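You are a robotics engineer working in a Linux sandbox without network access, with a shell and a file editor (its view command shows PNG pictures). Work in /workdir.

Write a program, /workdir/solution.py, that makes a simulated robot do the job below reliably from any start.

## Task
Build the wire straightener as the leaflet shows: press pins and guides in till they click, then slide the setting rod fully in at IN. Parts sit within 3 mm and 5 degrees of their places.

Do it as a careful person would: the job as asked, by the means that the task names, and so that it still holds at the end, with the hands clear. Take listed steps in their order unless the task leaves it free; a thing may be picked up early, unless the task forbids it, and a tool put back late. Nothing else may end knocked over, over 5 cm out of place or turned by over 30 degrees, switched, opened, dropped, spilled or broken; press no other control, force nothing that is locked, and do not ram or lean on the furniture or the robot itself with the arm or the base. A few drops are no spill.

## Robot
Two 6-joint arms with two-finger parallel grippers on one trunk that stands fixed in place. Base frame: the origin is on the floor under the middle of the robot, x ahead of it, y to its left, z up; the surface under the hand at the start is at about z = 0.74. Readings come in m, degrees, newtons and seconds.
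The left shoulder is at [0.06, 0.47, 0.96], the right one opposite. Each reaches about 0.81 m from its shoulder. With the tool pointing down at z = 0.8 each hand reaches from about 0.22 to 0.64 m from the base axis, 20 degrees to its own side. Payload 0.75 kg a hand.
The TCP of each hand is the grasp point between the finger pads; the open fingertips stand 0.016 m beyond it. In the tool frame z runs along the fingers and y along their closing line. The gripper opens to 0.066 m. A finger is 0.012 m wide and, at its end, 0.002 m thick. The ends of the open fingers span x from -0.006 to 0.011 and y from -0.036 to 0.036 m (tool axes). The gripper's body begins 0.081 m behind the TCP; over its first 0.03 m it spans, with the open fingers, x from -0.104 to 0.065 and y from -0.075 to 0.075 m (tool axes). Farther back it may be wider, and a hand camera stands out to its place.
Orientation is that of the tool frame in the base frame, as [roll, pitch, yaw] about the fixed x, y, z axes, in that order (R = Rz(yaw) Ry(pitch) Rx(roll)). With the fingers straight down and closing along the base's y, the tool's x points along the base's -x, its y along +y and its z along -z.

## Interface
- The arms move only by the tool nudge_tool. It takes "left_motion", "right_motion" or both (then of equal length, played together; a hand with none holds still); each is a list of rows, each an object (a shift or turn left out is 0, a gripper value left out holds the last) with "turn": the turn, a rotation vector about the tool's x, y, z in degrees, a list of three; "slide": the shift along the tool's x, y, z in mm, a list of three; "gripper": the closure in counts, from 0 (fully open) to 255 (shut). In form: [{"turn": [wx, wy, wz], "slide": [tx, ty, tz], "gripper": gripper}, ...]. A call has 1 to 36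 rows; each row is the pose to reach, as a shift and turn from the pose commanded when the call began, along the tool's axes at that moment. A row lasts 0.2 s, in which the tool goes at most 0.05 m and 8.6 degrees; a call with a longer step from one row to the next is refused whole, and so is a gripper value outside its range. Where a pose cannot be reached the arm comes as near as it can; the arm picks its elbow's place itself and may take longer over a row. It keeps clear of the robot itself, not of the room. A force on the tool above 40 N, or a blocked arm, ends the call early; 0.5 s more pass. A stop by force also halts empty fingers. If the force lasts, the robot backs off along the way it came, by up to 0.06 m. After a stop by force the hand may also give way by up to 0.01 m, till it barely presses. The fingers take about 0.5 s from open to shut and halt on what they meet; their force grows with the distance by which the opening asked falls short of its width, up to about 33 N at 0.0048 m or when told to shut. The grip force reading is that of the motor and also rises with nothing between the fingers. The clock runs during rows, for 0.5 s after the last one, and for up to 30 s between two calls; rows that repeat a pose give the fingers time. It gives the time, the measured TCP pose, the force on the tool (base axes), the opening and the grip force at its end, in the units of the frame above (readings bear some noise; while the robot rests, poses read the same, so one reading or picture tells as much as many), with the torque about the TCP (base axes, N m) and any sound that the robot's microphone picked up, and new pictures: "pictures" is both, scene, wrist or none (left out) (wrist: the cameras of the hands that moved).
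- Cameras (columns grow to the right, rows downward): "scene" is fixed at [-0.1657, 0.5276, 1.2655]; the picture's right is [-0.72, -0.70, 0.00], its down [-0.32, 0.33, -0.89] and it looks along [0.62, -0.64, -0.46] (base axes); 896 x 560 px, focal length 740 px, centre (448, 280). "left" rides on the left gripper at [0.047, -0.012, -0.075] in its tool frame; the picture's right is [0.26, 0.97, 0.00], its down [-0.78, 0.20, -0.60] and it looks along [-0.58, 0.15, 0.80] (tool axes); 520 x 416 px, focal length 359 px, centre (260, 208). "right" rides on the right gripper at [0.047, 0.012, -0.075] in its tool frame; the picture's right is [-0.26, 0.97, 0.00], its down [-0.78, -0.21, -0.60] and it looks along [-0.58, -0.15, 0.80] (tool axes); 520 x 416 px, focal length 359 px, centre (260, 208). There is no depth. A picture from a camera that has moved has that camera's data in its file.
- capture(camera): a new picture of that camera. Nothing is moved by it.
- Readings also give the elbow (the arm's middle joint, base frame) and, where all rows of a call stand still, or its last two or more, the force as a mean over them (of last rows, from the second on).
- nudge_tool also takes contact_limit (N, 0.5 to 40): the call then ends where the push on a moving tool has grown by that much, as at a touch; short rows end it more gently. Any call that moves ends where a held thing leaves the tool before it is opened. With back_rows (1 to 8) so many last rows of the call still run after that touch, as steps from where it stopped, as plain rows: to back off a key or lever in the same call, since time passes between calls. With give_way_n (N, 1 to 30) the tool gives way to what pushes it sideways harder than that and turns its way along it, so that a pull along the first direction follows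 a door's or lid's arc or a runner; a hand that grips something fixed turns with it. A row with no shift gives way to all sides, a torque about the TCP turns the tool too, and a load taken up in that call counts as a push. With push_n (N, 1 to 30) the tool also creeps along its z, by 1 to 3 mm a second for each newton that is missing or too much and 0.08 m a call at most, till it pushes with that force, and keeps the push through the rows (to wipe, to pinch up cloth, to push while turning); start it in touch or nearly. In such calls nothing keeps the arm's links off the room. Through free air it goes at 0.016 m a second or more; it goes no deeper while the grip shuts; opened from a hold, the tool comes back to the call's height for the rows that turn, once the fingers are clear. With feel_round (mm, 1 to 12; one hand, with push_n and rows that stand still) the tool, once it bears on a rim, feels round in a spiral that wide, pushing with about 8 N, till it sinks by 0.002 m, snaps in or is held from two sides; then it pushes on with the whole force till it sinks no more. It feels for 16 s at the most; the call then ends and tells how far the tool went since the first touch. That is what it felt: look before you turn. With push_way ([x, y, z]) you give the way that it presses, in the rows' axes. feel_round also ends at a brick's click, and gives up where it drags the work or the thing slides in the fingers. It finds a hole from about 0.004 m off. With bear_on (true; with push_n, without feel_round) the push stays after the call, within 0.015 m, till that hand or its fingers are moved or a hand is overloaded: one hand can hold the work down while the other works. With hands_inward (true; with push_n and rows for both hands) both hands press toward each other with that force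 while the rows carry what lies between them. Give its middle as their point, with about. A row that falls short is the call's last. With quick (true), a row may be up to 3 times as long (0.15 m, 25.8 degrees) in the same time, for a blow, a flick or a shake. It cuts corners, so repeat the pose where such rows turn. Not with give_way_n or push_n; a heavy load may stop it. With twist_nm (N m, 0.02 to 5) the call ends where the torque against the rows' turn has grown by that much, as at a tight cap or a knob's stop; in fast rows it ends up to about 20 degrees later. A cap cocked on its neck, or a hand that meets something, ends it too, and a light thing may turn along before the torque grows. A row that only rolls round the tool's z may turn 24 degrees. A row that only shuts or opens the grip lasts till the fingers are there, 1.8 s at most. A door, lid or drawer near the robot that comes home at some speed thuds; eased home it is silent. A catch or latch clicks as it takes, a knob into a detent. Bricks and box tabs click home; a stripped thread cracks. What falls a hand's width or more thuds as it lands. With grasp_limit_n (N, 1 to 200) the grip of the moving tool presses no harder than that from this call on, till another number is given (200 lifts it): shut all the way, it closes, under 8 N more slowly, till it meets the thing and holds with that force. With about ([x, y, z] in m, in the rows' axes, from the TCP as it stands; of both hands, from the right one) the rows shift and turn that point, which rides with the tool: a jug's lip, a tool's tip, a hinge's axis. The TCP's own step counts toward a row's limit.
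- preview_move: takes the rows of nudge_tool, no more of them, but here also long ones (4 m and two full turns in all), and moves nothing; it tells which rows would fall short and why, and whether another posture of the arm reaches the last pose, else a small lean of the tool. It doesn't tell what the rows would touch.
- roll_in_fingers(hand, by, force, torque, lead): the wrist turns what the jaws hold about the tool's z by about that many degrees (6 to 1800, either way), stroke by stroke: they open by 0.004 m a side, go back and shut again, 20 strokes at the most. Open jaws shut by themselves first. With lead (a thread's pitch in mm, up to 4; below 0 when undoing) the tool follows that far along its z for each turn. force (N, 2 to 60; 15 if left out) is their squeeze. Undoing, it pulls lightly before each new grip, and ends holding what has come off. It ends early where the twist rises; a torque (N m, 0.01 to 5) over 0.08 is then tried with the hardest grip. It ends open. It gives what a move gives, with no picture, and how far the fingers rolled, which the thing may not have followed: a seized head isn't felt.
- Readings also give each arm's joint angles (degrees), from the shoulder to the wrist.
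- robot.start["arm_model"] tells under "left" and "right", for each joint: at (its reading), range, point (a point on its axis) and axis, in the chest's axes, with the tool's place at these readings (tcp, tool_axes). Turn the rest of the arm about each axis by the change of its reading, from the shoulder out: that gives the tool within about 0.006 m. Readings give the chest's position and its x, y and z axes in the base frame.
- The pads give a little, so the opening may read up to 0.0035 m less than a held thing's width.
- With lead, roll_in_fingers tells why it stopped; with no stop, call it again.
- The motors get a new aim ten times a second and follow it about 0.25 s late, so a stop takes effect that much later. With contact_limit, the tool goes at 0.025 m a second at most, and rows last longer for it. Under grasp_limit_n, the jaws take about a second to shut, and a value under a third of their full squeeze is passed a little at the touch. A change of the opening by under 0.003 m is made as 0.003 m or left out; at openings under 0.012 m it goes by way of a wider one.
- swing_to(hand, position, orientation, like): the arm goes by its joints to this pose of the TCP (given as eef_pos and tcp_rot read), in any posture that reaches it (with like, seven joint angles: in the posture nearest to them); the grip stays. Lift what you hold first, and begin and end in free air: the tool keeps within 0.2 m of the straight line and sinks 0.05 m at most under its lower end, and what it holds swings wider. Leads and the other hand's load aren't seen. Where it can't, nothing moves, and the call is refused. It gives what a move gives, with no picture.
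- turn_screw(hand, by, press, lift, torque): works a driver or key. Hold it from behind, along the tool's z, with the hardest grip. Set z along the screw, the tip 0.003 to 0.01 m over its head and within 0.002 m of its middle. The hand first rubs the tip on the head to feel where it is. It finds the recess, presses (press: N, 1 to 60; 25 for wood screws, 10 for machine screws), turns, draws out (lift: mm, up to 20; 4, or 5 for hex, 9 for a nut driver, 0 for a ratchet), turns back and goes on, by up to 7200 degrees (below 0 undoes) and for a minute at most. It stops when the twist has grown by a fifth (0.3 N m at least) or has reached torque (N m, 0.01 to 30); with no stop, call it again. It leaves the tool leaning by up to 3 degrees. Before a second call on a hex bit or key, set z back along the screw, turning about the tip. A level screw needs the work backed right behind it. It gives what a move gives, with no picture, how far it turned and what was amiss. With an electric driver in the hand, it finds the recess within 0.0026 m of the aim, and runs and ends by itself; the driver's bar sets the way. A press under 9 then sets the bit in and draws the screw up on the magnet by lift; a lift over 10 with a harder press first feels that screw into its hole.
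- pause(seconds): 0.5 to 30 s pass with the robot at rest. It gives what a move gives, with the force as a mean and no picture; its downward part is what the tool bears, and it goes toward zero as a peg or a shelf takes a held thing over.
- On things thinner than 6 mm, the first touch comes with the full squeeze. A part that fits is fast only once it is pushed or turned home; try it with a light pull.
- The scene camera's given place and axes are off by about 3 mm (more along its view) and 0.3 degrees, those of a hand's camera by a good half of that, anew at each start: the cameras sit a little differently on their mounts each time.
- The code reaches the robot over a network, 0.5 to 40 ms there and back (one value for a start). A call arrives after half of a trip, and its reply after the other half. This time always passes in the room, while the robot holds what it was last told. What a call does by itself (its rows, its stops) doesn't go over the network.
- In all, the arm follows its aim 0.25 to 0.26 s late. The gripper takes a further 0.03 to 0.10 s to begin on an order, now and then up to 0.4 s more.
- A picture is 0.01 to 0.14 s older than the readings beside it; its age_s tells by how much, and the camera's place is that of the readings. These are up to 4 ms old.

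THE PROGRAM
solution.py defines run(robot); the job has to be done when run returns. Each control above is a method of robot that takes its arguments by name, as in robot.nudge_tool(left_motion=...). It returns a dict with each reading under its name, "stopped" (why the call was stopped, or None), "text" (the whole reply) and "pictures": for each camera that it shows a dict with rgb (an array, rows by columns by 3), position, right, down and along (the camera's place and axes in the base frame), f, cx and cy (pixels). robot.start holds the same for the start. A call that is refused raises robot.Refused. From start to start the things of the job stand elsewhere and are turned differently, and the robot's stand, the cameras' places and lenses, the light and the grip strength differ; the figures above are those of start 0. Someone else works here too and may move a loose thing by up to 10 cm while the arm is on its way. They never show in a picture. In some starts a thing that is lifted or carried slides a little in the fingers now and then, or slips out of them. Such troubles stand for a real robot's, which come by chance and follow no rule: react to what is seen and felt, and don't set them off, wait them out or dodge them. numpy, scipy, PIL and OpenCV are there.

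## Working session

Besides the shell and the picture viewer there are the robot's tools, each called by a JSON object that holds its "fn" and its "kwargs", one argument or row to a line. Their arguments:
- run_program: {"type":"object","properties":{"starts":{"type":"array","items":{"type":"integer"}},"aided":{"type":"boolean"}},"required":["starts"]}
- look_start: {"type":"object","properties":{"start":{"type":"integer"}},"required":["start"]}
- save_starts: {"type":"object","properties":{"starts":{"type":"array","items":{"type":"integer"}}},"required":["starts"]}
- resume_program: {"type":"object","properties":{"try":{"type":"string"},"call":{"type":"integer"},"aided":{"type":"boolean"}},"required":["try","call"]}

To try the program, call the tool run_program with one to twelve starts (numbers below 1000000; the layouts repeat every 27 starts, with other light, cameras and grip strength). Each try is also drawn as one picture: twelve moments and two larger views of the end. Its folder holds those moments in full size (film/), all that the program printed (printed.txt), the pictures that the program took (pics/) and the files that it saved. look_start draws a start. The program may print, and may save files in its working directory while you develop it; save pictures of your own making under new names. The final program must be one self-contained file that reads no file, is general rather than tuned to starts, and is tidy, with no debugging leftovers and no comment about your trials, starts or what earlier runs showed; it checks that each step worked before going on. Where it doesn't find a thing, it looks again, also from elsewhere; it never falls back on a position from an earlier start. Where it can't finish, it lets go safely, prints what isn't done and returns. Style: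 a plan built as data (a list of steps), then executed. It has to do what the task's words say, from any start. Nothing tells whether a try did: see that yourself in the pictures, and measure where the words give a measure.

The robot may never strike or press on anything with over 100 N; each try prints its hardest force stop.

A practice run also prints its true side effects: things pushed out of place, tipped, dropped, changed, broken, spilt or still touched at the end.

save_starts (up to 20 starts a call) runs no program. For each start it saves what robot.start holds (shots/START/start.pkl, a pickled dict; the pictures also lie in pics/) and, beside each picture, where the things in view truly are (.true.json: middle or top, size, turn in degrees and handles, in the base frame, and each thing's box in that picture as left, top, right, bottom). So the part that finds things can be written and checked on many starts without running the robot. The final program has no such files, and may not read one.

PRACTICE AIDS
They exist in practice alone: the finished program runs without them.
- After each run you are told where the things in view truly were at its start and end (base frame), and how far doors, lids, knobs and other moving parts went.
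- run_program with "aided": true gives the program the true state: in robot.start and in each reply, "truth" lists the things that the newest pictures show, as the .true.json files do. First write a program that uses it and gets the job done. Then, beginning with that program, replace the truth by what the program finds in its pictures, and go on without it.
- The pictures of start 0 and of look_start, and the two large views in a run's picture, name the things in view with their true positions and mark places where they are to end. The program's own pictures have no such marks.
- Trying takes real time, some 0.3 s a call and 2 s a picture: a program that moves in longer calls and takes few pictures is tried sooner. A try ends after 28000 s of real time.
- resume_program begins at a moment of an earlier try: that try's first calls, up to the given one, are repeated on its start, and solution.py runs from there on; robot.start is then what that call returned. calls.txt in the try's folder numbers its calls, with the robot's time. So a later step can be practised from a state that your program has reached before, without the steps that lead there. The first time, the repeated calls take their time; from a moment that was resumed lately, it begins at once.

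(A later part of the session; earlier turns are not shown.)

```bash
cd /workdir; cat src/e_models.py src/g_survey.py
```

```text
# ------------------------------------------------------------------ the things on the bench

def edged(edges, first, second, chamfer=0.0):
    """Edges with the normals of the two faces that meet there and the width of their chamfer."""
    columns = [np.broadcast_to(column, (len(edges), 3)) for column in (first, second)]
    return np.hstack([edges, *columns, np.full((len(edges), 1), chamfer)])


def rim(radius, z, side, end, chamfer=0.0, count=24):
    """A round edge between a wall (facing out: 1, in: -1) and an end (up: 1, down: -1)."""
    edges = circle(0, 0, z, radius, count)
    return edged(edges, side * edges[:, :3] * [1, 1, 0] / radius, end * UP, chamfer)


def drawn(edges, normal=UP):
    """Edges that lie within one face."""
    return edged(edges, normal, normal)


def block(half, step, chamfer=0.0):
    """The twelve edges of a block about the origin."""
    axes, edges = np.eye(3), []
    for k in range(3):
        along, count = axes[k] * (half[k] - chamfer), max(2, round(2 * half[k] / step))
        for i, j in zip(*combinations((1, -1), (1, -1))):
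            first, second = i * axes[k - 1], j * axes[k - 2]
            middle = (first + second) * half
            edges.append(edged(line(middle - along, middle + along, count), first, second, chamfer))
    return np.vstack(edges)


def placed(pose, edges):
    result = edges.copy()
    result[:, :3] = carry(pose, edges[:, :3])
    result[:, 3:12] = (edges[:, 3:12].reshape(-1, 3) @ pose[:3, :3].T).reshape(-1, 9)
    return result


@dataclass(eq=False)
class Model:
    """What a kind of thing looks like and what room it takes."""
    name: str
    solids: list
    edges: np.ndarray
    barrels: tuple = ()   # radius, two heights and point count of each round wall about z
    paints: tuple = ()
    rests: tuple = ()     # ways to lie on a level top: height, tilt, roll, and the yaw that repeats it
    support: float = 0.5  # from which a fit to it counts
    bore: tuple = ()      # radius and half length of a bore along z

    @cached_property
    def shape(self):
        return Shape(np.vstack([solid.corners for solid in self.solids]), self.solids)

    @cached_property
    def core(self):
        """Points just inside the material."""
        return (self.edges[:, :3] - 1.5 * (self.edges[:, 6:9] + self.edges[:, 9:12]))[::3]

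    @cached_property
    def leanings(self):
        """Ways to lean on something, given like the rests."""
        tilts = {"pin": (35, 50, 65, 95, 110, 125, 145), "guide": range(22, 180, 22), "rod": (82, 94, 100)}
        return [(-carry(turn(Y, tilt) @ turn(Z, roll), self.shape.points)[:, Z].min(), tilt, roll, 360)
                for tilt in tilts.get(self.name, (15, 30, 45, 60, 75))
                for roll in ((0, 45, 90, 135) if self.name == "guide" else (0,))]

    def outline(self, eye):
        """Points and tangents of the edges that an eye in the model's frame sees."""
        corners, tangents, first, second = (self.edges[:, k:k + 3] for k in (0, 3, 6, 9))
        chamfer, rays = self.edges[:, 12], unit(eye - corners)
        on_first, on_second = (rays * first).sum(-1), (rays * second).sum(-1)
        on_chamfer = 0.7 * (on_first + on_second)
        single = chamfer * on_chamfer < 0.004 * length(eye - corners)
        middle = np.where((on_first > 0) & (on_second > 0), 0.5, (on_first > 0) == (on_chamfer > 0))
        edges = []
        for share, chosen in ((middle[:, None], single & (np.maximum(on_first, on_second) > 0.12)),
                              (0.0, ~single), (1.0, ~single)):
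            points = corners - chamfer[:, None] * (share * first + (1 - share) * second)
            edges.append(np.hstack([points, tangents, corners])[chosen])
        for radius, low, high, count in self.barrels:
            if length(eye[:2]) > radius + 0.2 * abs(eye[Z]):
                for side in (1, -1):
                    angle = np.arctan2(eye[Y], eye[X]) + side * np.arccos(radius / length(eye[:2]))
                    x, y = radius * np.cos(angle), radius * np.sin(angle)
                    contour = line((x, y, low), (x, y, high), count)
                    edges.append(np.hstack([contour, contour[:, :3]]))
        edges = np.vstack(edges)
        for solid in self.solids:
            edges = edges[~solid.hides(eye, edges[:, 6:], -0.3)]
        return np.vstack([edges[:, :6], self.far_rim(eye)]) if self.bore else edges[:, :6]

    def far_rim(self, eye):
        """What the eye sees of the bore's far end by looking through it."""
        radius, half = self.bore
        far = circle(0, 0, -np.sign(eye[Z]) * half, radius, 20)
        near = far[:, :3] + (eye - far[:, :3]) * 2 * half / (abs(eye[Z]) + half)
        return far[length(near[:, :2]) < radius - 0.4]


def blocks(name, extents, step):
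    """A model made of boxes."""
    edges = [placed(shift(*np.mean(extent, 1)), block(np.diff(extent)[:, 0] / 2, step)) for extent in extents]
    return Model(name, [box(*extent) for extent in extents], np.vstack(edges))


BUSH = Model("bush", [drum(8, (-10, 10))],
             np.vstack([rim(radius, 10 * end, side, end, chamfer, count) for end in (1, -1)
                        for radius, side, chamfer, count in ((8, 1, 0.75, 24), (5.15, -1, 0.7, 16))]),
             ((8, -9, 9, 8),), ("bronze", "orange"), ((10, 0, 0, 1), (8, 90, 0, 180)), 0.55, (5.15, 9.3))
ROLLER = Model("roller", [drum(17, (-7.5, 7.5), 24)],
               np.vstack([rim(radius, 7.5 * end, side, end, chamfer, count) for end in (1, -1)
                          for radius, side, chamfer, count in ((17, 1, 0.45, 36), (8.2, -1, 0.75, 20))]),
               ((17, 4, 7, 2), (17, -7, -4, 2)), ("plain",), ((7.5, 0, 0, 1), (17, 90, 0, 180)), 0.6, (8.2, 6.75))
PIN = Model("pin", [drum(11, (10, 20)), drum(5, (-20, 10), 10)],
            np.vstack([rim(10.8, 20, 1, 1, 0.6, 28), rim(10.8, 10, 1, -1, 0.5, 28), rim(5, -20, 1, -1, 1.0, 12)]),
            ((10.8, 10.5, 19, 4), (5, -16, 9, 11)), ("plain",), ((8.8, 79, 0, 360), (8, 0, 0, 1), (20, 180, 0, 1)))
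WIRE_HOLE = shift(z=4.5)
GUIDE = Model("guide", [box((-6, 6), (-9, 9), (-13.4, 13.2))],
              np.vstack([placed(shift(z=-0.15), block(np.array([6, 9, 13.3]), 2.6, 0.35))] + [
                  placed(WIRE_HOLE @ turn(Y, 90 * side), drawn(circle(0, 0, 6, 5.5, 24))) for side in (1, -1)] + [
                  placed(turn(Z, yaw), drawn(line((x, -y, -4.5), (x, y, -4.5), 9), (1.0, 0.0, 0.0)))
                  for yaw, x, y in ((0, 6, 9), (90, 9, 6), (180, 6, 9), (270, 9, 6))]), (), ("brass",),
              ((6, 90, 0, 360), (13.4, 0, 0, 180), (9, 90, 90, 360), (13.2, 180, 0, 180)))
ROD_TIP = 193.0
ROD = Model("rod", [drum(6.5, (-15, 15))] + [drum(2, zs, 6) for zs in pairwise(np.linspace(-ROD_TIP, -15, 9))],
            np.vstack([rim(6.4, 15, 1, 1, 0.8, 20), rim(6.4, -15, 1, -1, 0.8, 20), rim(2, -ROD_TIP, 1, -1, 0.5, 6)]),
            ((6.4, -14, 14, 10), (2, -186, -16, 30)), ("red",), ((6.5, 88.5, 0, 360),), 0.45)

ROW = 17.25
HOLES = [(-50.0, ROW), (-25.0, -ROW), (0.0, ROW), (25.0, -ROW), (50.0, ROW)]
SLOTS = (-79.0, 79.0)
BED_TOP = BENCH + 22.0
BED = Model("bed", [box((-90, 90), (-36, 36), (-22, 0))],
            np.vstack([placed(shift(z=-11), block(np.array([90, 36, 11]), 7.0, 0.5))]
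                      + [drawn(circle(x, y, 0, 9.0, 20)) for x, y in HOLES]
                      + [drawn(rectangle(x, 0, 0, 7.1, 10.1, 3.5)) for x in SLOTS]), (), ("orange", "bronze"))
TRAYS = [blocks("tray", [((-x, x), (-y, y), (-16, 0))], 10.0) for x, y in TRAY_SIZES]
STAND = blocks("stand", [((-72, 72), (-24, 24), (0, 8)), ((53, 62), (-12, 12), (8, 32)),
                         ((-62, -53), (-12, 12), (8, 32))], 5.0)
STAND.paints = ("blue",)

# The bench from its near left corner, with the next station's tray, parts and leaflet.
STATION = blocks("station", [((50, 350), (-785, -653), (0, 16))], 14.0)
STATION.edges = np.vstack([STATION.edges, drawn(line((0, 0, 0), (420, 0, 0), 30)),
                           drawn(line((0, 0, 0), (0, -700, 0), 45))])
STATION.solids += [box((0, 900), (-1500, 0), (-200, 0)), box((58, 342), (-1100, -663), (16, 48)),
                   box((295, 350), (-778, -728), (16, 155)), box((385, 600), (-1200, -685), (0, 270))]
LEAFLET = Model("leaflet",
                [Solid([[x, y, z] for y in (-210, 210) for x, z in ((0, 0), (0, 4.5), (146, 262.5), (200, 0))])],
                placed(shift(z=4.5) @ turn(Y, 29.5), drawn(np.vstack(
                    [line((0, -210, 0), (0, 210, 0), 30)]
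                    + [line((0, y, 0), (0, y, 150), 20) for y in (-210, 210)]), (-1.0, 0.0, 0.0))))


@dataclass(eq=False)
class Thing:
    model: Model
    pose: np.ndarray

    @property
    def place(self):
        return place_of(self.pose)

    @property
    def solids(self):
        return [solid.at(self.pose) for solid in self.model.solids]


@dataclass
class Assembly:
    """Things that stand fixed to each other and are fitted to pictures as one."""
    members: list

    def outline(self, eye):
        solids = [(thing, solid) for thing in self.members for solid in thing.solids]
        edges = []
        for thing in self.members:
            own = np.hstack(posed(thing.pose, thing.model.outline(carry(invert(thing.pose), eye[None])[0])))
            for owner, solid in solids:
                if owner is not thing:
                    own = own[~solid.hides(eye, own[:, :3], -0.3)]
            edges.append(own)
        return np.vstack(edges)


def sighted(model, pose, view, others):
    """The model's edges that a view shows, in the model's frame."""
    edges = model.outline(carry(invert(pose), view.eye[None])[0])
    return edges[view.shows(carry(pose, edges[:, :3]), others)]


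def agreement(view, poses, edges, slack):
    """How well the picture's edges run within `slack` mm of a model's, summed for each pose."""
    scale = view.focal / length(view.eye - place_of(poses[0]))
    return view.agreement(*view.normals(*posed(poses, edges)), slack * scale).sum(-1)


@dataclass
class Fit:
    pose: np.ndarray
    support: float   # the share of the edges in view that were found
    count: int       # how many edge points were in view

    @property
    def merit(self):
        return (self.support - 0.3) * np.sqrt(self.count)


def fit(model, pose, views, spread, others=(), axes=None, draws=0):
    """The pose near a given one at which the model's edges lie on those of the pictures.

    `spread` tells how far the pose may be off, along and about `axes` (the base axes if left out).
    """
    pivot = shift(*place_of(pose))
    if axes is not None:
        pivot[:3, :3] = axes[:3, :3]
    spread = np.maximum(spread, 1e-3)
    known = {}

    def poses(rows):
        return pivot @ twist(rows) @ invert(pivot) @ pose

    def edges_at(x):
        if not known or abs((x - known["at"]) * [1, 1, 1, 0.5, 0.5, 0.5]).max() > 1.5:
            edges = {view: sighted(model, poses(x), view, others) for view in views}
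            known.update(at=x, edges={view: seen for view, seen in edges.items() if len(seen) >= 6})
        return known["edges"]

    def misfit(rows):
        moves = poses(rows)
        return np.concatenate([((view.project(carry(moves, points)) - pixels) * normals).sum(-1)
                               for view, points, pixels, normals in matches], -1)

    starts = np.zeros((1, 6))
    edges = edges_at(starts[0])
    if not edges:
        return Fit(pose, 0.0, 0)
    if draws:
        noise = np.random.default_rng(0).normal(size=(draws, 6))
        noise[0] = 0.0
        for narrowing, kept in ((1.0, 6), (0.35, 4), (0.12, 2)):
            guesses = (starts[:, None] + narrowing * spread * noise[:draws // len(starts)]).reshape(-1, 6)
            scores = sum(agreement(view, poses(guesses), seen[::1 + len(seen) // 50], 0.5 * narrowing * spread[:3].max())
                         for view, seen in edges.items())
            starts = guesses[np.argsort(-scores)[:kept]]
            edges = edges_at(starts[0]) or edges
    best = Fit(pose, 0.0, 0)
    for x in starts:
        for reach in (4.0, 2.5, 1.5):
            edges = edges_at(x)
            matches = []
            for view, seen in edges.items():
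                pixels, normals = view.normals(*posed(poses(x), seen))
                offset, clarity = view.edge_search(pixels, normals, reach)
                found = clarity > 0.25
                matches.append((view, seen[found, :3], (pixels + offset[:, None] * normals)[found], normals[found]))
            if not matches:
                break
            x, _, left = solve(misfit, spread, x, 0.3 + reach / 4, 2)
        else:
            count = sum(map(len, edges.values()))
            support = np.exp(-0.5 * left ** 2).sum() / count
            if support > best.support:
                best = Fit(poses(x), support, count)
    return best


def fit_part(model, pose, views, spread, others=(), axes=None, draws=0):
    """Like `fit`, and tries a guide end for end as well, about its middle and about its hole."""
    found = fit(model, pose, views, spread, others, axes, draws)
    if model is GUIDE:
        flipped = max((fit(model, found.pose @ pivot @ turn(X, 180) @ invert(pivot), views, spread, others, axes)
                       for pivot in (np.eye(4), WIRE_HOLE)), key=lambda found: found.merit)
        return flipped if flipped.merit > found.merit + 0.5 else found
    return found


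# ------------------------------------------------------------------ ways and viewpoints

PARKED = np.array([8.0, -8.0, 108.0, 0.0, 80.0, 0.0])


def parked(arm):
    return abs(arm.joints - PARKED).max() < 5.0


def raised(arm, q, lift, aside=0.0):
    """The posture with the tool higher and a little nearer to the shoulder."""
    pose = arm.tool(q)
    inward = unit((arm.shoulder - place_of(pose)) * [1, 1, 0])
    higher = arm.joints_for(moved(pose, lift * (UP + 0.3 * inward + aside * np.cross(UP, inward))))
    higher[4] = min(higher[4], max(q[4], 95.0))   # bent further, the hand may meet the forearm
    return higher


def ways(arm, goal):
    """Lists of postures that end at the goal, the straightest first, each with the room it should have."""
    ends = arm.joints, goal
    yield [goal], 14.0
    for lift in (25, 60, 100, 150):
        first, last = (raised(arm, q, lift) for q in ends)
        yield [first, last, goal], 14.0
        yield [first, raised(arm, sum(ends) / 2, 1.5 * lift + 30), last, goal], 14.0
    for lift, aside, other_side in product((60, 25, 120), (0.0, -0.4, 0.4), (0.0, -0.4, 0.4)):
        first, last = raised(arm, arm.joints, lift, aside), raised(arm, goal, lift, other_side)
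        high = [np.append(raised(arm, q, 150.0)[:3], [q[3], min(q[4], 70.0), q[5]]) for q in ends]
        yield [first, *high, last, goal], 8.0
        yield [first, PARKED, last, goal], 8.0


def route(arm, goal, obstacles, load=None):
    """Postures that lead to the goal through free air, or None."""
    def gaps(postures):
        poses = arm.tool(postures)
        gap = arm.gaps(poses, arm.opening, obstacles)
        return gap if load is None else np.minimum(gap, load.gaps(poses, obstacles))

    ends = gaps(np.array([arm.joints, goal]))
    for path, room in ways(arm, goal):
        way = densely(np.vstack([arm.joints, path]))
        fine = arm.can_take(way, -5.0)
        if (arm.leeway(np.array(path))[:-1] > -4).all() and fine[fine.argmax():].all():
            travelled = np.concatenate([[0], np.cumsum(strides(arm.tool(way)))]) * ROW_SHIFT
            near_ends = ends[:, None] - 14.0 / room + room / 100 * np.array([travelled, travelled[-1] - travelled])
            if (gaps(way) >= np.minimum(room, near_ends.min(0))).all():
    return None


def viewpoints(arm, target, distance, obstacles, elevations=(45, 60, 75)):
    """Postures from which the hand's camera looks at a point."""
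    azimuth, elevation, roll = combinations(np.arange(0, 360, 20), elevations, np.arange(0, 360, 20))
    cameras = shift(*target) @ turn(Z, azimuth) @ turn(Y, 90 + elevation) @ turn(Z, roll) @ shift(z=-distance)
    tools = cameras @ invert(arm.lens())
    q = arm.joints_for(tools)
    fine = arm.can_take(q, 4.0)
    fine[fine] = arm.gaps(tools[fine], OPEN, obstacles) > 12.0
    return q[fine]
```

```bash
cd /workdir; cat src/i_grips.py
```

```text
# ------------------------------------------------------------------ seats and grips

@dataclass(eq=False)
class Seat:
    """A place in the bed, which its part enters against the place's z."""
    model: Model
    pose: np.ndarray
    depth: float          # from where the part first meets the seat
    way: tuple            # distances from home at which the hand holds the part; at the first it lets go
    leeway: float         # up to which distance from home a part counts as being there
    under: object = None  # the seat that has to be filled before

    @property
    def clicks(self):
        return self.model in (PIN, GUIDE)

    @property
    def lift(self):
        return 20.0 + self.depth * self.pose[Z, Z]

    def stance(self, pose):
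        """A part's distance from home, its miss at the seat's mouth and its tilt, from its pose in the bed."""
        local = invert(self.pose) @ pose
        mouth = self.model.shape.points[:, Z].min() + self.depth
        crossing = place_of(local) + local[:3, Z] * (mouth - local[Z, 3]) / local[Z, Z]
        return local[Z, 3], length(crossing[:2]), angle_between(local[:3, Z], UP)


BUSHES = [Seat(BUSH, shift(x, y, 6.0), 4.0, (0.0,), 2.2) for x, y in HOLES]
ROLLERS = [Seat(ROLLER, bush.pose @ shift(z=1.5), 16.0, (2.0,), 2.8, bush) for bush in BUSHES]
PINS = [Seat(PIN, roller.under.pose, 30.0, (9.0,), 1.8, roller) for roller in ROLLERS]
GUIDES = [Seat(GUIDE, shift(x, 0.0, 3.0), 10.0, (3.5,), 1.2) for x in SLOTS]
WIRE_PATH = Seat(ROD, shift(-100.0, 0.0, 7.5) @ turn(Y, -90), 178.0, (0.0, 70.0, 140.0, 212.0), 2.0)


@dataclass
class Grips:
    """Poses of the tool in a part's frame, and the turns that leave the part looking the same."""
    poses: np.ndarray
    widths: np.ndarray
    worth: np.ndarray
    seating: np.ndarray   # what a grip is worth for setting the part into the bed
    symmetries: np.ndarray


# Where a part may sit on the pads (tool x and z), and what that is worth.
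PAD_PLACES = np.array([(3, 10, 0), (3, 12, -0.6), (3, 13.5, -1.0), (-0.5, 12, -2.5), (6.5, 12, -2.5)])
PAD = np.array([3.0, 0.0, 10.0])
FINGERTIP = lattice((-2.0, 8.5), (-2.0, 2.0), (16.0,))
MAKESHIFT = -1.5   # grips worth less serve only where no better one does
AWKWARD = 2.0      # with no better grip at a seat, the bed is moved
NO = -np.inf
LIFT = 30.0


def pinches(width, frame=np.eye(4), tilts=range(-180, 180, 15), worth=0.0, best=None):
    """Grips that close along the frame's y; with a best tilt they serve for seating too."""
    tilt, place = combinations(tilts, range(len(PAD_PLACES)))
    x, z, firmness = PAD_PLACES[place].T
    seating = np.full(len(tilt), NO) if best is None else worth + firmness - abs(tilt - best) / 25.0
    return [frame @ turn(Y, 180 - tilt) @ shift(-x, 0.0, -z), np.full(len(tilt), width), worth + firmness, seating]


def from_above(width, lowest, frame=np.eye(4), worth=0.0):
    """Grips for seating, which keep the fingertips at a height in the part's frame."""
    poses, *rest = pinches(width, frame, range(-55, 61, 5), worth, 0.0)
    return [shift(z=lowest - carry(poses, FINGERTIP)[..., Z].min(-1)) @ poses, *rest]


def grips(spin, flips, *families):
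    spins, flip = combinations(np.arange(0, 360, spin), flips)
    return Grips(*map(np.concatenate, zip(*families)), turn(X, flip) @ turn(Z, spins))


ACROSS = (-120, -105, -90, -75, 75, 90, 105, 120)
ENDWISE = turn(X, 90)
GRIPS = {
    BUSH: grips(10, (0, 180), from_above(16, -2.5), from_above(16, 2.0, worth=-2),
                pinches(16, tilts=ACROSS), pinches(20, ENDWISE, [0])),
    ROLLER: grips(10, (0, 180), from_above(34, -6.5), pinches(34, tilts=ACROSS),
                  pinches(34, shift(z=5), range(-45, 46, 15), -2), pinches(15, ENDWISE @ shift(z=9), [0])),
    PIN: grips(10, (0,), from_above(21.6, 10.5), pinches(21.6, shift(z=15), ACROSS),
               pinches(10, shift(z=-3), ACROSS + (-135, 135)), pinches(40, ENDWISE, [0]),
               pinches(10, shift(z=15) @ ENDWISE @ shift(z=11.5), [0], -2)),
    GUIDE: grips(180, (0,), pinches(26.4, ENDWISE), *[
        family for width, frame in ((17.6, turn(Z, 0)), (12, turn(Z, 90))) for family in (
            from_above(width, 1.0, frame), from_above(width, 5.0, frame, -2), pinches(width, frame),
            pinches(width, frame @ shift(z=7), worth=-2), pinches(width, frame @ shift(z=-7), worth=-2))]),
    ROD: grips(10, (0,), pinches(13, shift(z=3), range(-75, -34, 5), best=-65.0),
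               pinches(13, tilts=range(-135, 136, 15)))}
SKEWS = shift(*PAD) @ twist(np.pad(lattice((0, -18, 18), [0], (0, -18, 18)), ((0, 0), (3, 0)))) @ shift(*-PAD)


def levelled(model, pose):
    """A round part's pose, spun so that its y is level."""
    if model is GUIDE:
        return pose
    axis = pose[:3, Z]
    return shift(*place_of(pose)) @ turn(Z, heading(axis)) @ turn(Y, angle_between(axis, UP))


def ease(arm, tools, lift):
    """How easily the arm takes each tool pose and lifts from it; NO where it cannot."""
    worth = np.where(tools[..., Z, Z] < -0.45, 3.0, NO)
    for rise in (0.0, lift):
        open_ = worth > NO
        q = arm.joints_for(moved(tools[open_], rise * UP))
        liking = np.minimum(arm.leeway(q) / 4, 3.0 - abs(q[:, 3]) / 40)   # the forearm's roll is soft
        worth[open_] = np.where(arm.can_take(q, 1.5), np.minimum(worth[open_], liking), NO)
    return worth


@dataclass
class Move:
    """One hand takes a part to a pose."""
    worth: float
    arm: Arm
    thing: Thing
    approach: np.ndarray   # the tool in the part's frame as the fingers shut
    held: np.ndarray       # the part in the tool's frame after that
    width: float
    stop: np.ndarray       # where the part is put down on its way; None if it goes into the bed


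# ------------------------------------------------------------------ planning

class Planner:
    """Chooses parts, hands and grips."""

    def __init__(self, arms, scene):
        self.arms, self.scene = arms, scene
        self.least = MAKESHIFT
        self.shunned = []   # arms with tool poses that led to a setback

    def rate(self, arm, tools, widths, obstacles, lift=LIFT):
        """Ease of each tool pose plus the room that the hand has there; NO where it does not fit."""
        worth = ease(arm, tools, lift)
        widths = np.broadcast_to(widths, worth.shape)
        for width in np.unique(widths):
            for rise, extra, least, weight in ((1.5, 4, 1.5, 0.8), (1.5, 12, NO, 0.4), (15, 4, 1.5, 0.2)):
                chosen = (worth > NO) & (widths == width)
                gaps = arm.gaps(moved(tools[chosen], rise * UP), width + extra, obstacles, 5.0)
                worth[chosen] += np.where(gaps > least, weight * np.clip(gaps, 0, 5), NO)
        for pose in (pose for owner, pose in self.shunned if owner is arm):
            worth -= 4.0 * ((length(place_of(tools) - place_of(pose)) < 25)
                            & ((tools[..., :3, :3] * pose[:3, :3]).sum((-1, -2)) > 2.73))
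        return worth

    def along(self, arm, way, local, widths, lift):
        """The worth of tool poses in a part's frame all along a way: its poses, each with the things to ignore."""
        worth = np.full(local.shape[:-2], np.inf)
        widths = np.broadcast_to(widths, worth.shape)
        for pose, *without in way:
            open_ = worth > NO
            worth[open_] = np.minimum(worth[open_], self.rate(
                arm, pose @ local[open_], widths[open_], self.scene.near(place_of(pose), 200.0, *without), lift))
        return worth

    def options(self, arm, model, way, chosen=True, lift=LIFT, skew=np.eye(4), extra=0.0):
        """Each grip's worth on a part that goes a way, and the tool's pose in the part's frame."""
        table = GRIPS[model]
        local = table.symmetries @ table.poses[:, None] @ skew
        chosen = chosen & (table.worth > self.least)
        worth = np.full(local.shape[:2], NO)
        worth[chosen] = self.along(arm, way, local[chosen], table.widths[chosen, None] + extra, lift)
        return worth.max(1), local[np.arange(len(local)), worth.argmax(1)]

    def picks(self, thing):
        """For each arm, the options on a loose part; a guide also squares itself in fingers that come askew."""
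        clearance = self.scene.clearance(thing)
        thing.pose = moved(levelled(thing.model, thing.pose), -clearance * (abs(clearance) < 2.5) * UP)
        way = [(thing.pose, thing)]
        picks = {arm: self.options(arm, thing.model, way) for arm in self.arms}
        if thing.model is GUIDE and self.least == NO:
            for (arm, (worth, local)), skew in product(picks.items(), SKEWS[1:]):
                other, askew = self.options(arm, GUIDE, way, skew=skew, extra=4.0)
                better = other - 4.0 > worth
                worth[better], local[better] = other[better] - 4.0, askew[better]
        return picks

    def way_into(self, seat):
        return [(self.scene.bed.pose @ seat.pose @ shift(z=left),) for left in seat.way]

    def seatings(self, seat):
        """For each arm, each grip's worth at a seat."""
        table, way = GRIPS[seat.model], self.way_into(seat)
        blocked = seat.model.shape.gaps(way[0][0] @ shift(z=np.arange(0, max(seat.way[-1], seat.depth) + 8, 8)),
                                        self.scene.solids(*self.scene.work())).min() < (4.0 if seat.model is ROD else 0.5)
        return {arm: table.seating + self.options(arm, seat.model, way, (table.seating > NO) & (not blocked), seat.lift)[0]
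                for arm in self.arms}

    def direct(self, thing, picks, seatings, stop=None):
        moves, table = [], GRIPS[thing.model]
        for arm, (worth, local) in picks.items():
            best = np.argmax(worth + seatings[arm])
            moves.append(Move(worth[best] + seatings[arm][best], arm, thing, local[best],
                              invert(table.poses[best]), table.widths[best], stop))
        return max(moves, key=lambda move: move.worth)

    def delivery(self, arm, part, width, way, lift=LIFT):
        """The best turn of a part in hand, of those that leave it the same, for going a way; None if none does."""
        turns = GRIPS[part.model].symmetries
        worth = self.along(arm, way, turns @ invert(part.pose), width, lift)
        return turns[worth.argmax()] if worth.max() > NO else None

    def free_spots(self, *without):
        """Level places with room around them, and how much."""
        scene = self.scene
        spots = scene.middle + lattice(np.arange(-200, 201, 10), np.arange(-300, 301, 10), [0])
        spots[:, Z] = scene.ground(spots)
        room = np.where(scene.ours(spots, 45.0) & np.isin(spots[:, Z], (BENCH, TRAY_TOP))
                        & (scene.ground(spots[:, None] + square(24, 24)) == spots[:, Z:]).all(1), 60.0, 0.0)
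        for solid in scene.solids(*without):
            higher = solid.corners[:, Z].max() > spots[:, Z] + 1
            room[higher] = np.minimum(room[higher], solid.distance(spots[higher] + 10 * UP))
        for socket in carry(scene.trays[1].pose, np.pad(PIN_SOCKETS, ((0, 0), (0, 1)))):
            room[length(spots - socket) < 30] = 0.0
        chosen = []
        for k in np.argsort(-room)[:np.count_nonzero(room > 26)]:
            if (length(spots[chosen] - spots[k]) > 35).all():
                chosen.append(k)
        return spots[chosen], room[chosen]

    def stops(self, model, spots, *without):
        """For each steady way to lie: that pose, level poses at the spots to carry it, and their spots."""
        for height, tilt, roll, period in model.rests:
            if tilt != 180 and (model is not PIN or tilt):
                spot, yaw = combinations(np.arange(len(spots)), np.arange(0, period, 20))
                places = shift(*spots[spot].T) @ turn(Z, yaw)
                rest = shift(z=height) @ turn(Y, tilt) @ turn(Z, roll)
                fits = model.shape.gaps(moved(places @ rest, 3.0 * UP), self.scene.solids(*without), 2.0) > 1.0
                yield rest, places[fits], spot[fits]

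    def prospects(self, model, rest, stops, worths):
        """For each stop, roughly the best that some arm makes of it with the grips it may use."""
        table = GRIPS[model]
        floor = [box((-500, 500), (-500, 500), (-50, 0))]
        best = np.full(len(stops), NO)
        for arm, worth in worths.items():
            kinds, spins = combinations(np.flatnonzero(worth > NO), np.arange(len(table.symmetries)))
            tools = rest @ table.symmetries[spins] @ table.poses[kinds]
            fine = tools[:, Z, Z] < -0.45
            for width in np.unique(table.widths[kinds]):
                chosen = fine & (table.widths[kinds] == width)
                fine[chosen] = arm.gaps(tools[chosen], width + 8, floor, 1.0) > 0.3
            ranked = np.flatnonzero(fine)[np.argsort(-worth[kinds[fine]])]
            ranked = ranked[::1 + len(ranked) * len(stops) // 30000]
            if ranked.size:
                ways = ease(arm, stops[:, None] @ tools[ranked], LIFT) + worth[kinds[ranked]]
                best = np.maximum(best, ways.max(1))
        return best

    def by_way_of_stop(self, thing, picks, seatings=None):
        """The move to a place on the bench, from where the part can be seated if that is asked for."""
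        model, table = thing.model, GRIPS[thing.model]
        spots, room = self.free_spots(thing)
        firsts = {arm: worth + table.worth for arm, (worth, _) in picks.items()}
        stops = []
        for rest, places, spot in self.stops(model, spots, thing):
            worth = self.prospects(model, rest, places, firsts) + room[spot] / 15
            worth -= length(spots[spot] - thing.place) / 200 + 5.0 * (model in (BUSH, ROLLER)) * (rest[Z, Z] < 0.5)
            if seatings is not None:
                fine = worth > NO
                worth[fine] += self.prospects(model, rest, places[fine], seatings)
            for k in np.unique(spot[worth > NO]):
                best = np.argmax(np.where(spot == k, worth, NO))
                stops.append((worth[best], places[best] @ rest))
        moves = []
        for rough, stop in sorted(stops, key=lambda pair: -pair[0])[:12]:
            there = {arm: self.options(arm, model, [(stop, thing)], (firsts[arm] > NO) | (
                seatings is not None and seatings[arm] > NO)) for arm in self.arms}
            move = self.direct(thing, picks, {arm: table.worth + there[arm][0] for arm in self.arms}, stop)
            onward = 0.0 if seatings is None else self.direct(thing, there, seatings).worth
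            move.worth = (move.worth + onward + rough) / 3
            moves += [move] if move.worth > NO else []
            if len(moves) == 3:
                break
        return max(moves, key=lambda move: move.worth, default=None)

    def toward(self, seat):
        """Moves that take a part to a seat: straight there, by one stop, by two."""
        seatings, table = self.seatings(seat), GRIPS[seat.model]
        if max(worth.max() for worth in seatings.values()) == NO:
            return
        picks = {thing: self.picks(thing) for thing in self.scene.loose if thing.model is seat.model}
        move = max((self.direct(thing, picks[thing], seatings) for thing in picks), key=lambda move: move.worth)
        yield move if move.worth > NO else None
        firsts = {thing: max(worth.max() for worth, _ in picks[thing].values()) for thing in picks}
        things = [thing for thing in sorted(picks, key=firsts.get, reverse=True) if firsts[thing] > NO]
        for thing in things:
            yield self.by_way_of_stop(thing, picks[thing], seatings)
        steep = np.where(table.seating > table.worth - 1.85, table.worth, NO)
        for thing in things if self.least == NO else ():
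            yield self.by_way_of_stop(thing, picks[thing], dict.fromkeys(self.arms, steep))

    def plan(self, seat):
        """The next move toward filling a seat, if need be one that takes another part out of the way."""
        wanted = np.array([thing.place for thing in self.scene.loose if thing.model is seat.model])
        if not len(wanted):
            raise Missing(self.scene.bed.place)
        strays = [thing for thing in self.scene.loose if self.scene.ground(thing.place[None])[0] == BED_TOP]
        for self.least in (MAKESHIFT, NO):
            moves = chain((self.by_way_of_stop(stray, self.picks(stray)) for stray in strays), self.toward(seat))
            move = next(filter(None, moves), None)
            if move:
                return move
        for other in self.scene.loose:
            if other.model not in (seat.model, ROD) and length(wanted - other.place).min() < 70:
                move = self.by_way_of_stop(other, self.picks(other))
                if move:
                    return move
        raise Setback("no grip takes a %s to its seat" % seat.model.name)

    def clearing(self):
        """A move for a part by the bed that no grip could take once the bed has filled up, or None."""
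        scene, self.least = self.scene, NO
        for thing in scene.loose:
            if thing.model is not ROD and scene.bed.solids[0].distance(thing.place) < 90:
                picks, fitted = self.picks(thing), scene.fitted
                scene.fitted = {seat: Thing(seat.model, scene.bed.pose @ seat.pose) for seat in BUSHES
                                + ROLLERS * (thing.model is not BUSH) + PINS * (thing.model in (PIN, GUIDE))}
                hemmed = max(worth.max() for worth, _ in self.picks(thing).values()) == NO
                move = self.by_way_of_stop(thing, picks) if hemmed else None
                scene.fitted = fitted
                if move:
                    return move
        return None

    def any_stop(self, arm, part, width):
        """The nearest pose on the bench in which the hand can leave the part that it holds."""
        spots, _ = self.free_spots()
        as_held = shift(*-place_of(arm.tool() @ part.pose)) @ arm.tool() @ part.pose
        as_held = moved(as_held, -carry(as_held, part.model.shape.points)[:, Z].min() * UP)
        spots = spots[np.argsort(length(spots - arm.point(PAD)))]
        lying, turns = [places @ rest for rest, places, _ in self.stops(part.model, spots)], GRIPS[part.model].symmetries
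        for drop, stops in product((0.0, 3.0, 6.0), lying + [moved(as_held, spots)]):
            stops = moved(stops, drop * UP)
            for stop in stops[(ease(arm, stops[:, None] @ turns @ invert(part.pose), LIFT) > 1.0).any(-1)][:40]:
                if self.delivery(arm, part, width, [(stop,)]) is not None:
                    return stop
        raise Setback("there is no place to put the %s down" % part.model.name)

    def regrip(self, thing, way):
        """The best grip on a part that stands in the bed, for taking it along a way."""
        table, self.least = GRIPS[thing.model], NO
        picks = {arm: self.options(arm, thing.model, way, table.seating > NO, 20.0) for arm in self.arms}
        return self.direct(thing, picks, dict.fromkeys(self.arms, table.seating))

    def presser(self, thing):
        """The arm, the tool's pose and its point with which the shut fingertips best press on a part."""
        tilt, lean, spin = combinations(np.arange(0, 61, 10), np.arange(0, 360, 20), np.arange(0, 360, 20))
        tools = turn(Z, lean) @ turn(Y, 180 - tilt) @ turn(Z, spin)
        heights = carry(tools, FINGERTIP)[..., Z]
        low = np.exp(heights.min(-1, keepdims=True) - heights)
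        tips = low @ FINGERTIP / low.sum(-1, keepdims=True)
        tools = shift(*thing.place + thing.model.shape.points[:, Z].max() * UP) @ tools @ shift(*-tips.T)
        obstacles = self.scene.near(thing.place, 200.0, thing)
        worth = np.array([self.rate(arm, tools, 0.0, obstacles) - tilt / 8
                          - np.nan_to_num(abs(arm.joints_for(tools) - arm.joints).max(-1)) / 100 for arm in self.arms])
        if worth.max() == NO:
            raise Setback("the %s cannot be pressed" % thing.model.name)
        hand, best = np.unravel_index(worth.argmax(), worth.shape)
        return self.arms[hand], tools[best], tips[best]

    def awkward(self, seat):
        """Whether the bed stands so that a seat is hard to get at."""
        self.least = MAKESHIFT
        return max(worth.max() for worth in self.seatings(seat).values()) < AWKWARD

    def handy_pose(self):
        """A pose for the bed across the robot's front, in the open between the trays."""
        scene = self.scene
        spots = scene.middle + lattice(np.arange(10, 80, 5), np.arange(-30, 31, 5), [12])
        room = np.min([solid.distance(spots) for thing in scene.trays + [scene.stand, scene.leaflet]
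                       for solid in thing.solids], 0)
        x, y, _ = spots[np.argmax(np.minimum(room, 104) + 0.05 * room - 0.1 * spots[:, X])]
        return flat_pose(x, y, BED_TOP, 90 if 20 < heading(scene.bed.pose[:3, X]) < 160 else -90)

    def haul(self):
        """A grip on an end pin and the bed's poses for a stretch toward the handy pose; None if there is none."""
        scene, goal = self.scene, self.handy_pose()
        motion = untwist(invert(scene.bed.pose) @ goal)
        pins = {scene.fitted[seat]: seat for seat in (PINS[0], PINS[-1])}
        ways = {pin: length(place_of(goal @ seat.pose) - pin.place) for pin, seat in pins.items()}
        for pin in sorted(pins, key=ways.get, reverse=True):
            beds = scene.bed.pose @ twist(np.outer(np.linspace(0.2, 1, 5), motion) * min(1.0, 50.0 / ways[pin]))
            move = self.regrip(pin, [(pin.pose, pin), (beds[-1] @ invert(scene.bed.pose) @ pin.pose, *scene.work())])
            if ways[pin] > 12.0 and move.worth > NO:
                return move, beds
        return None
```

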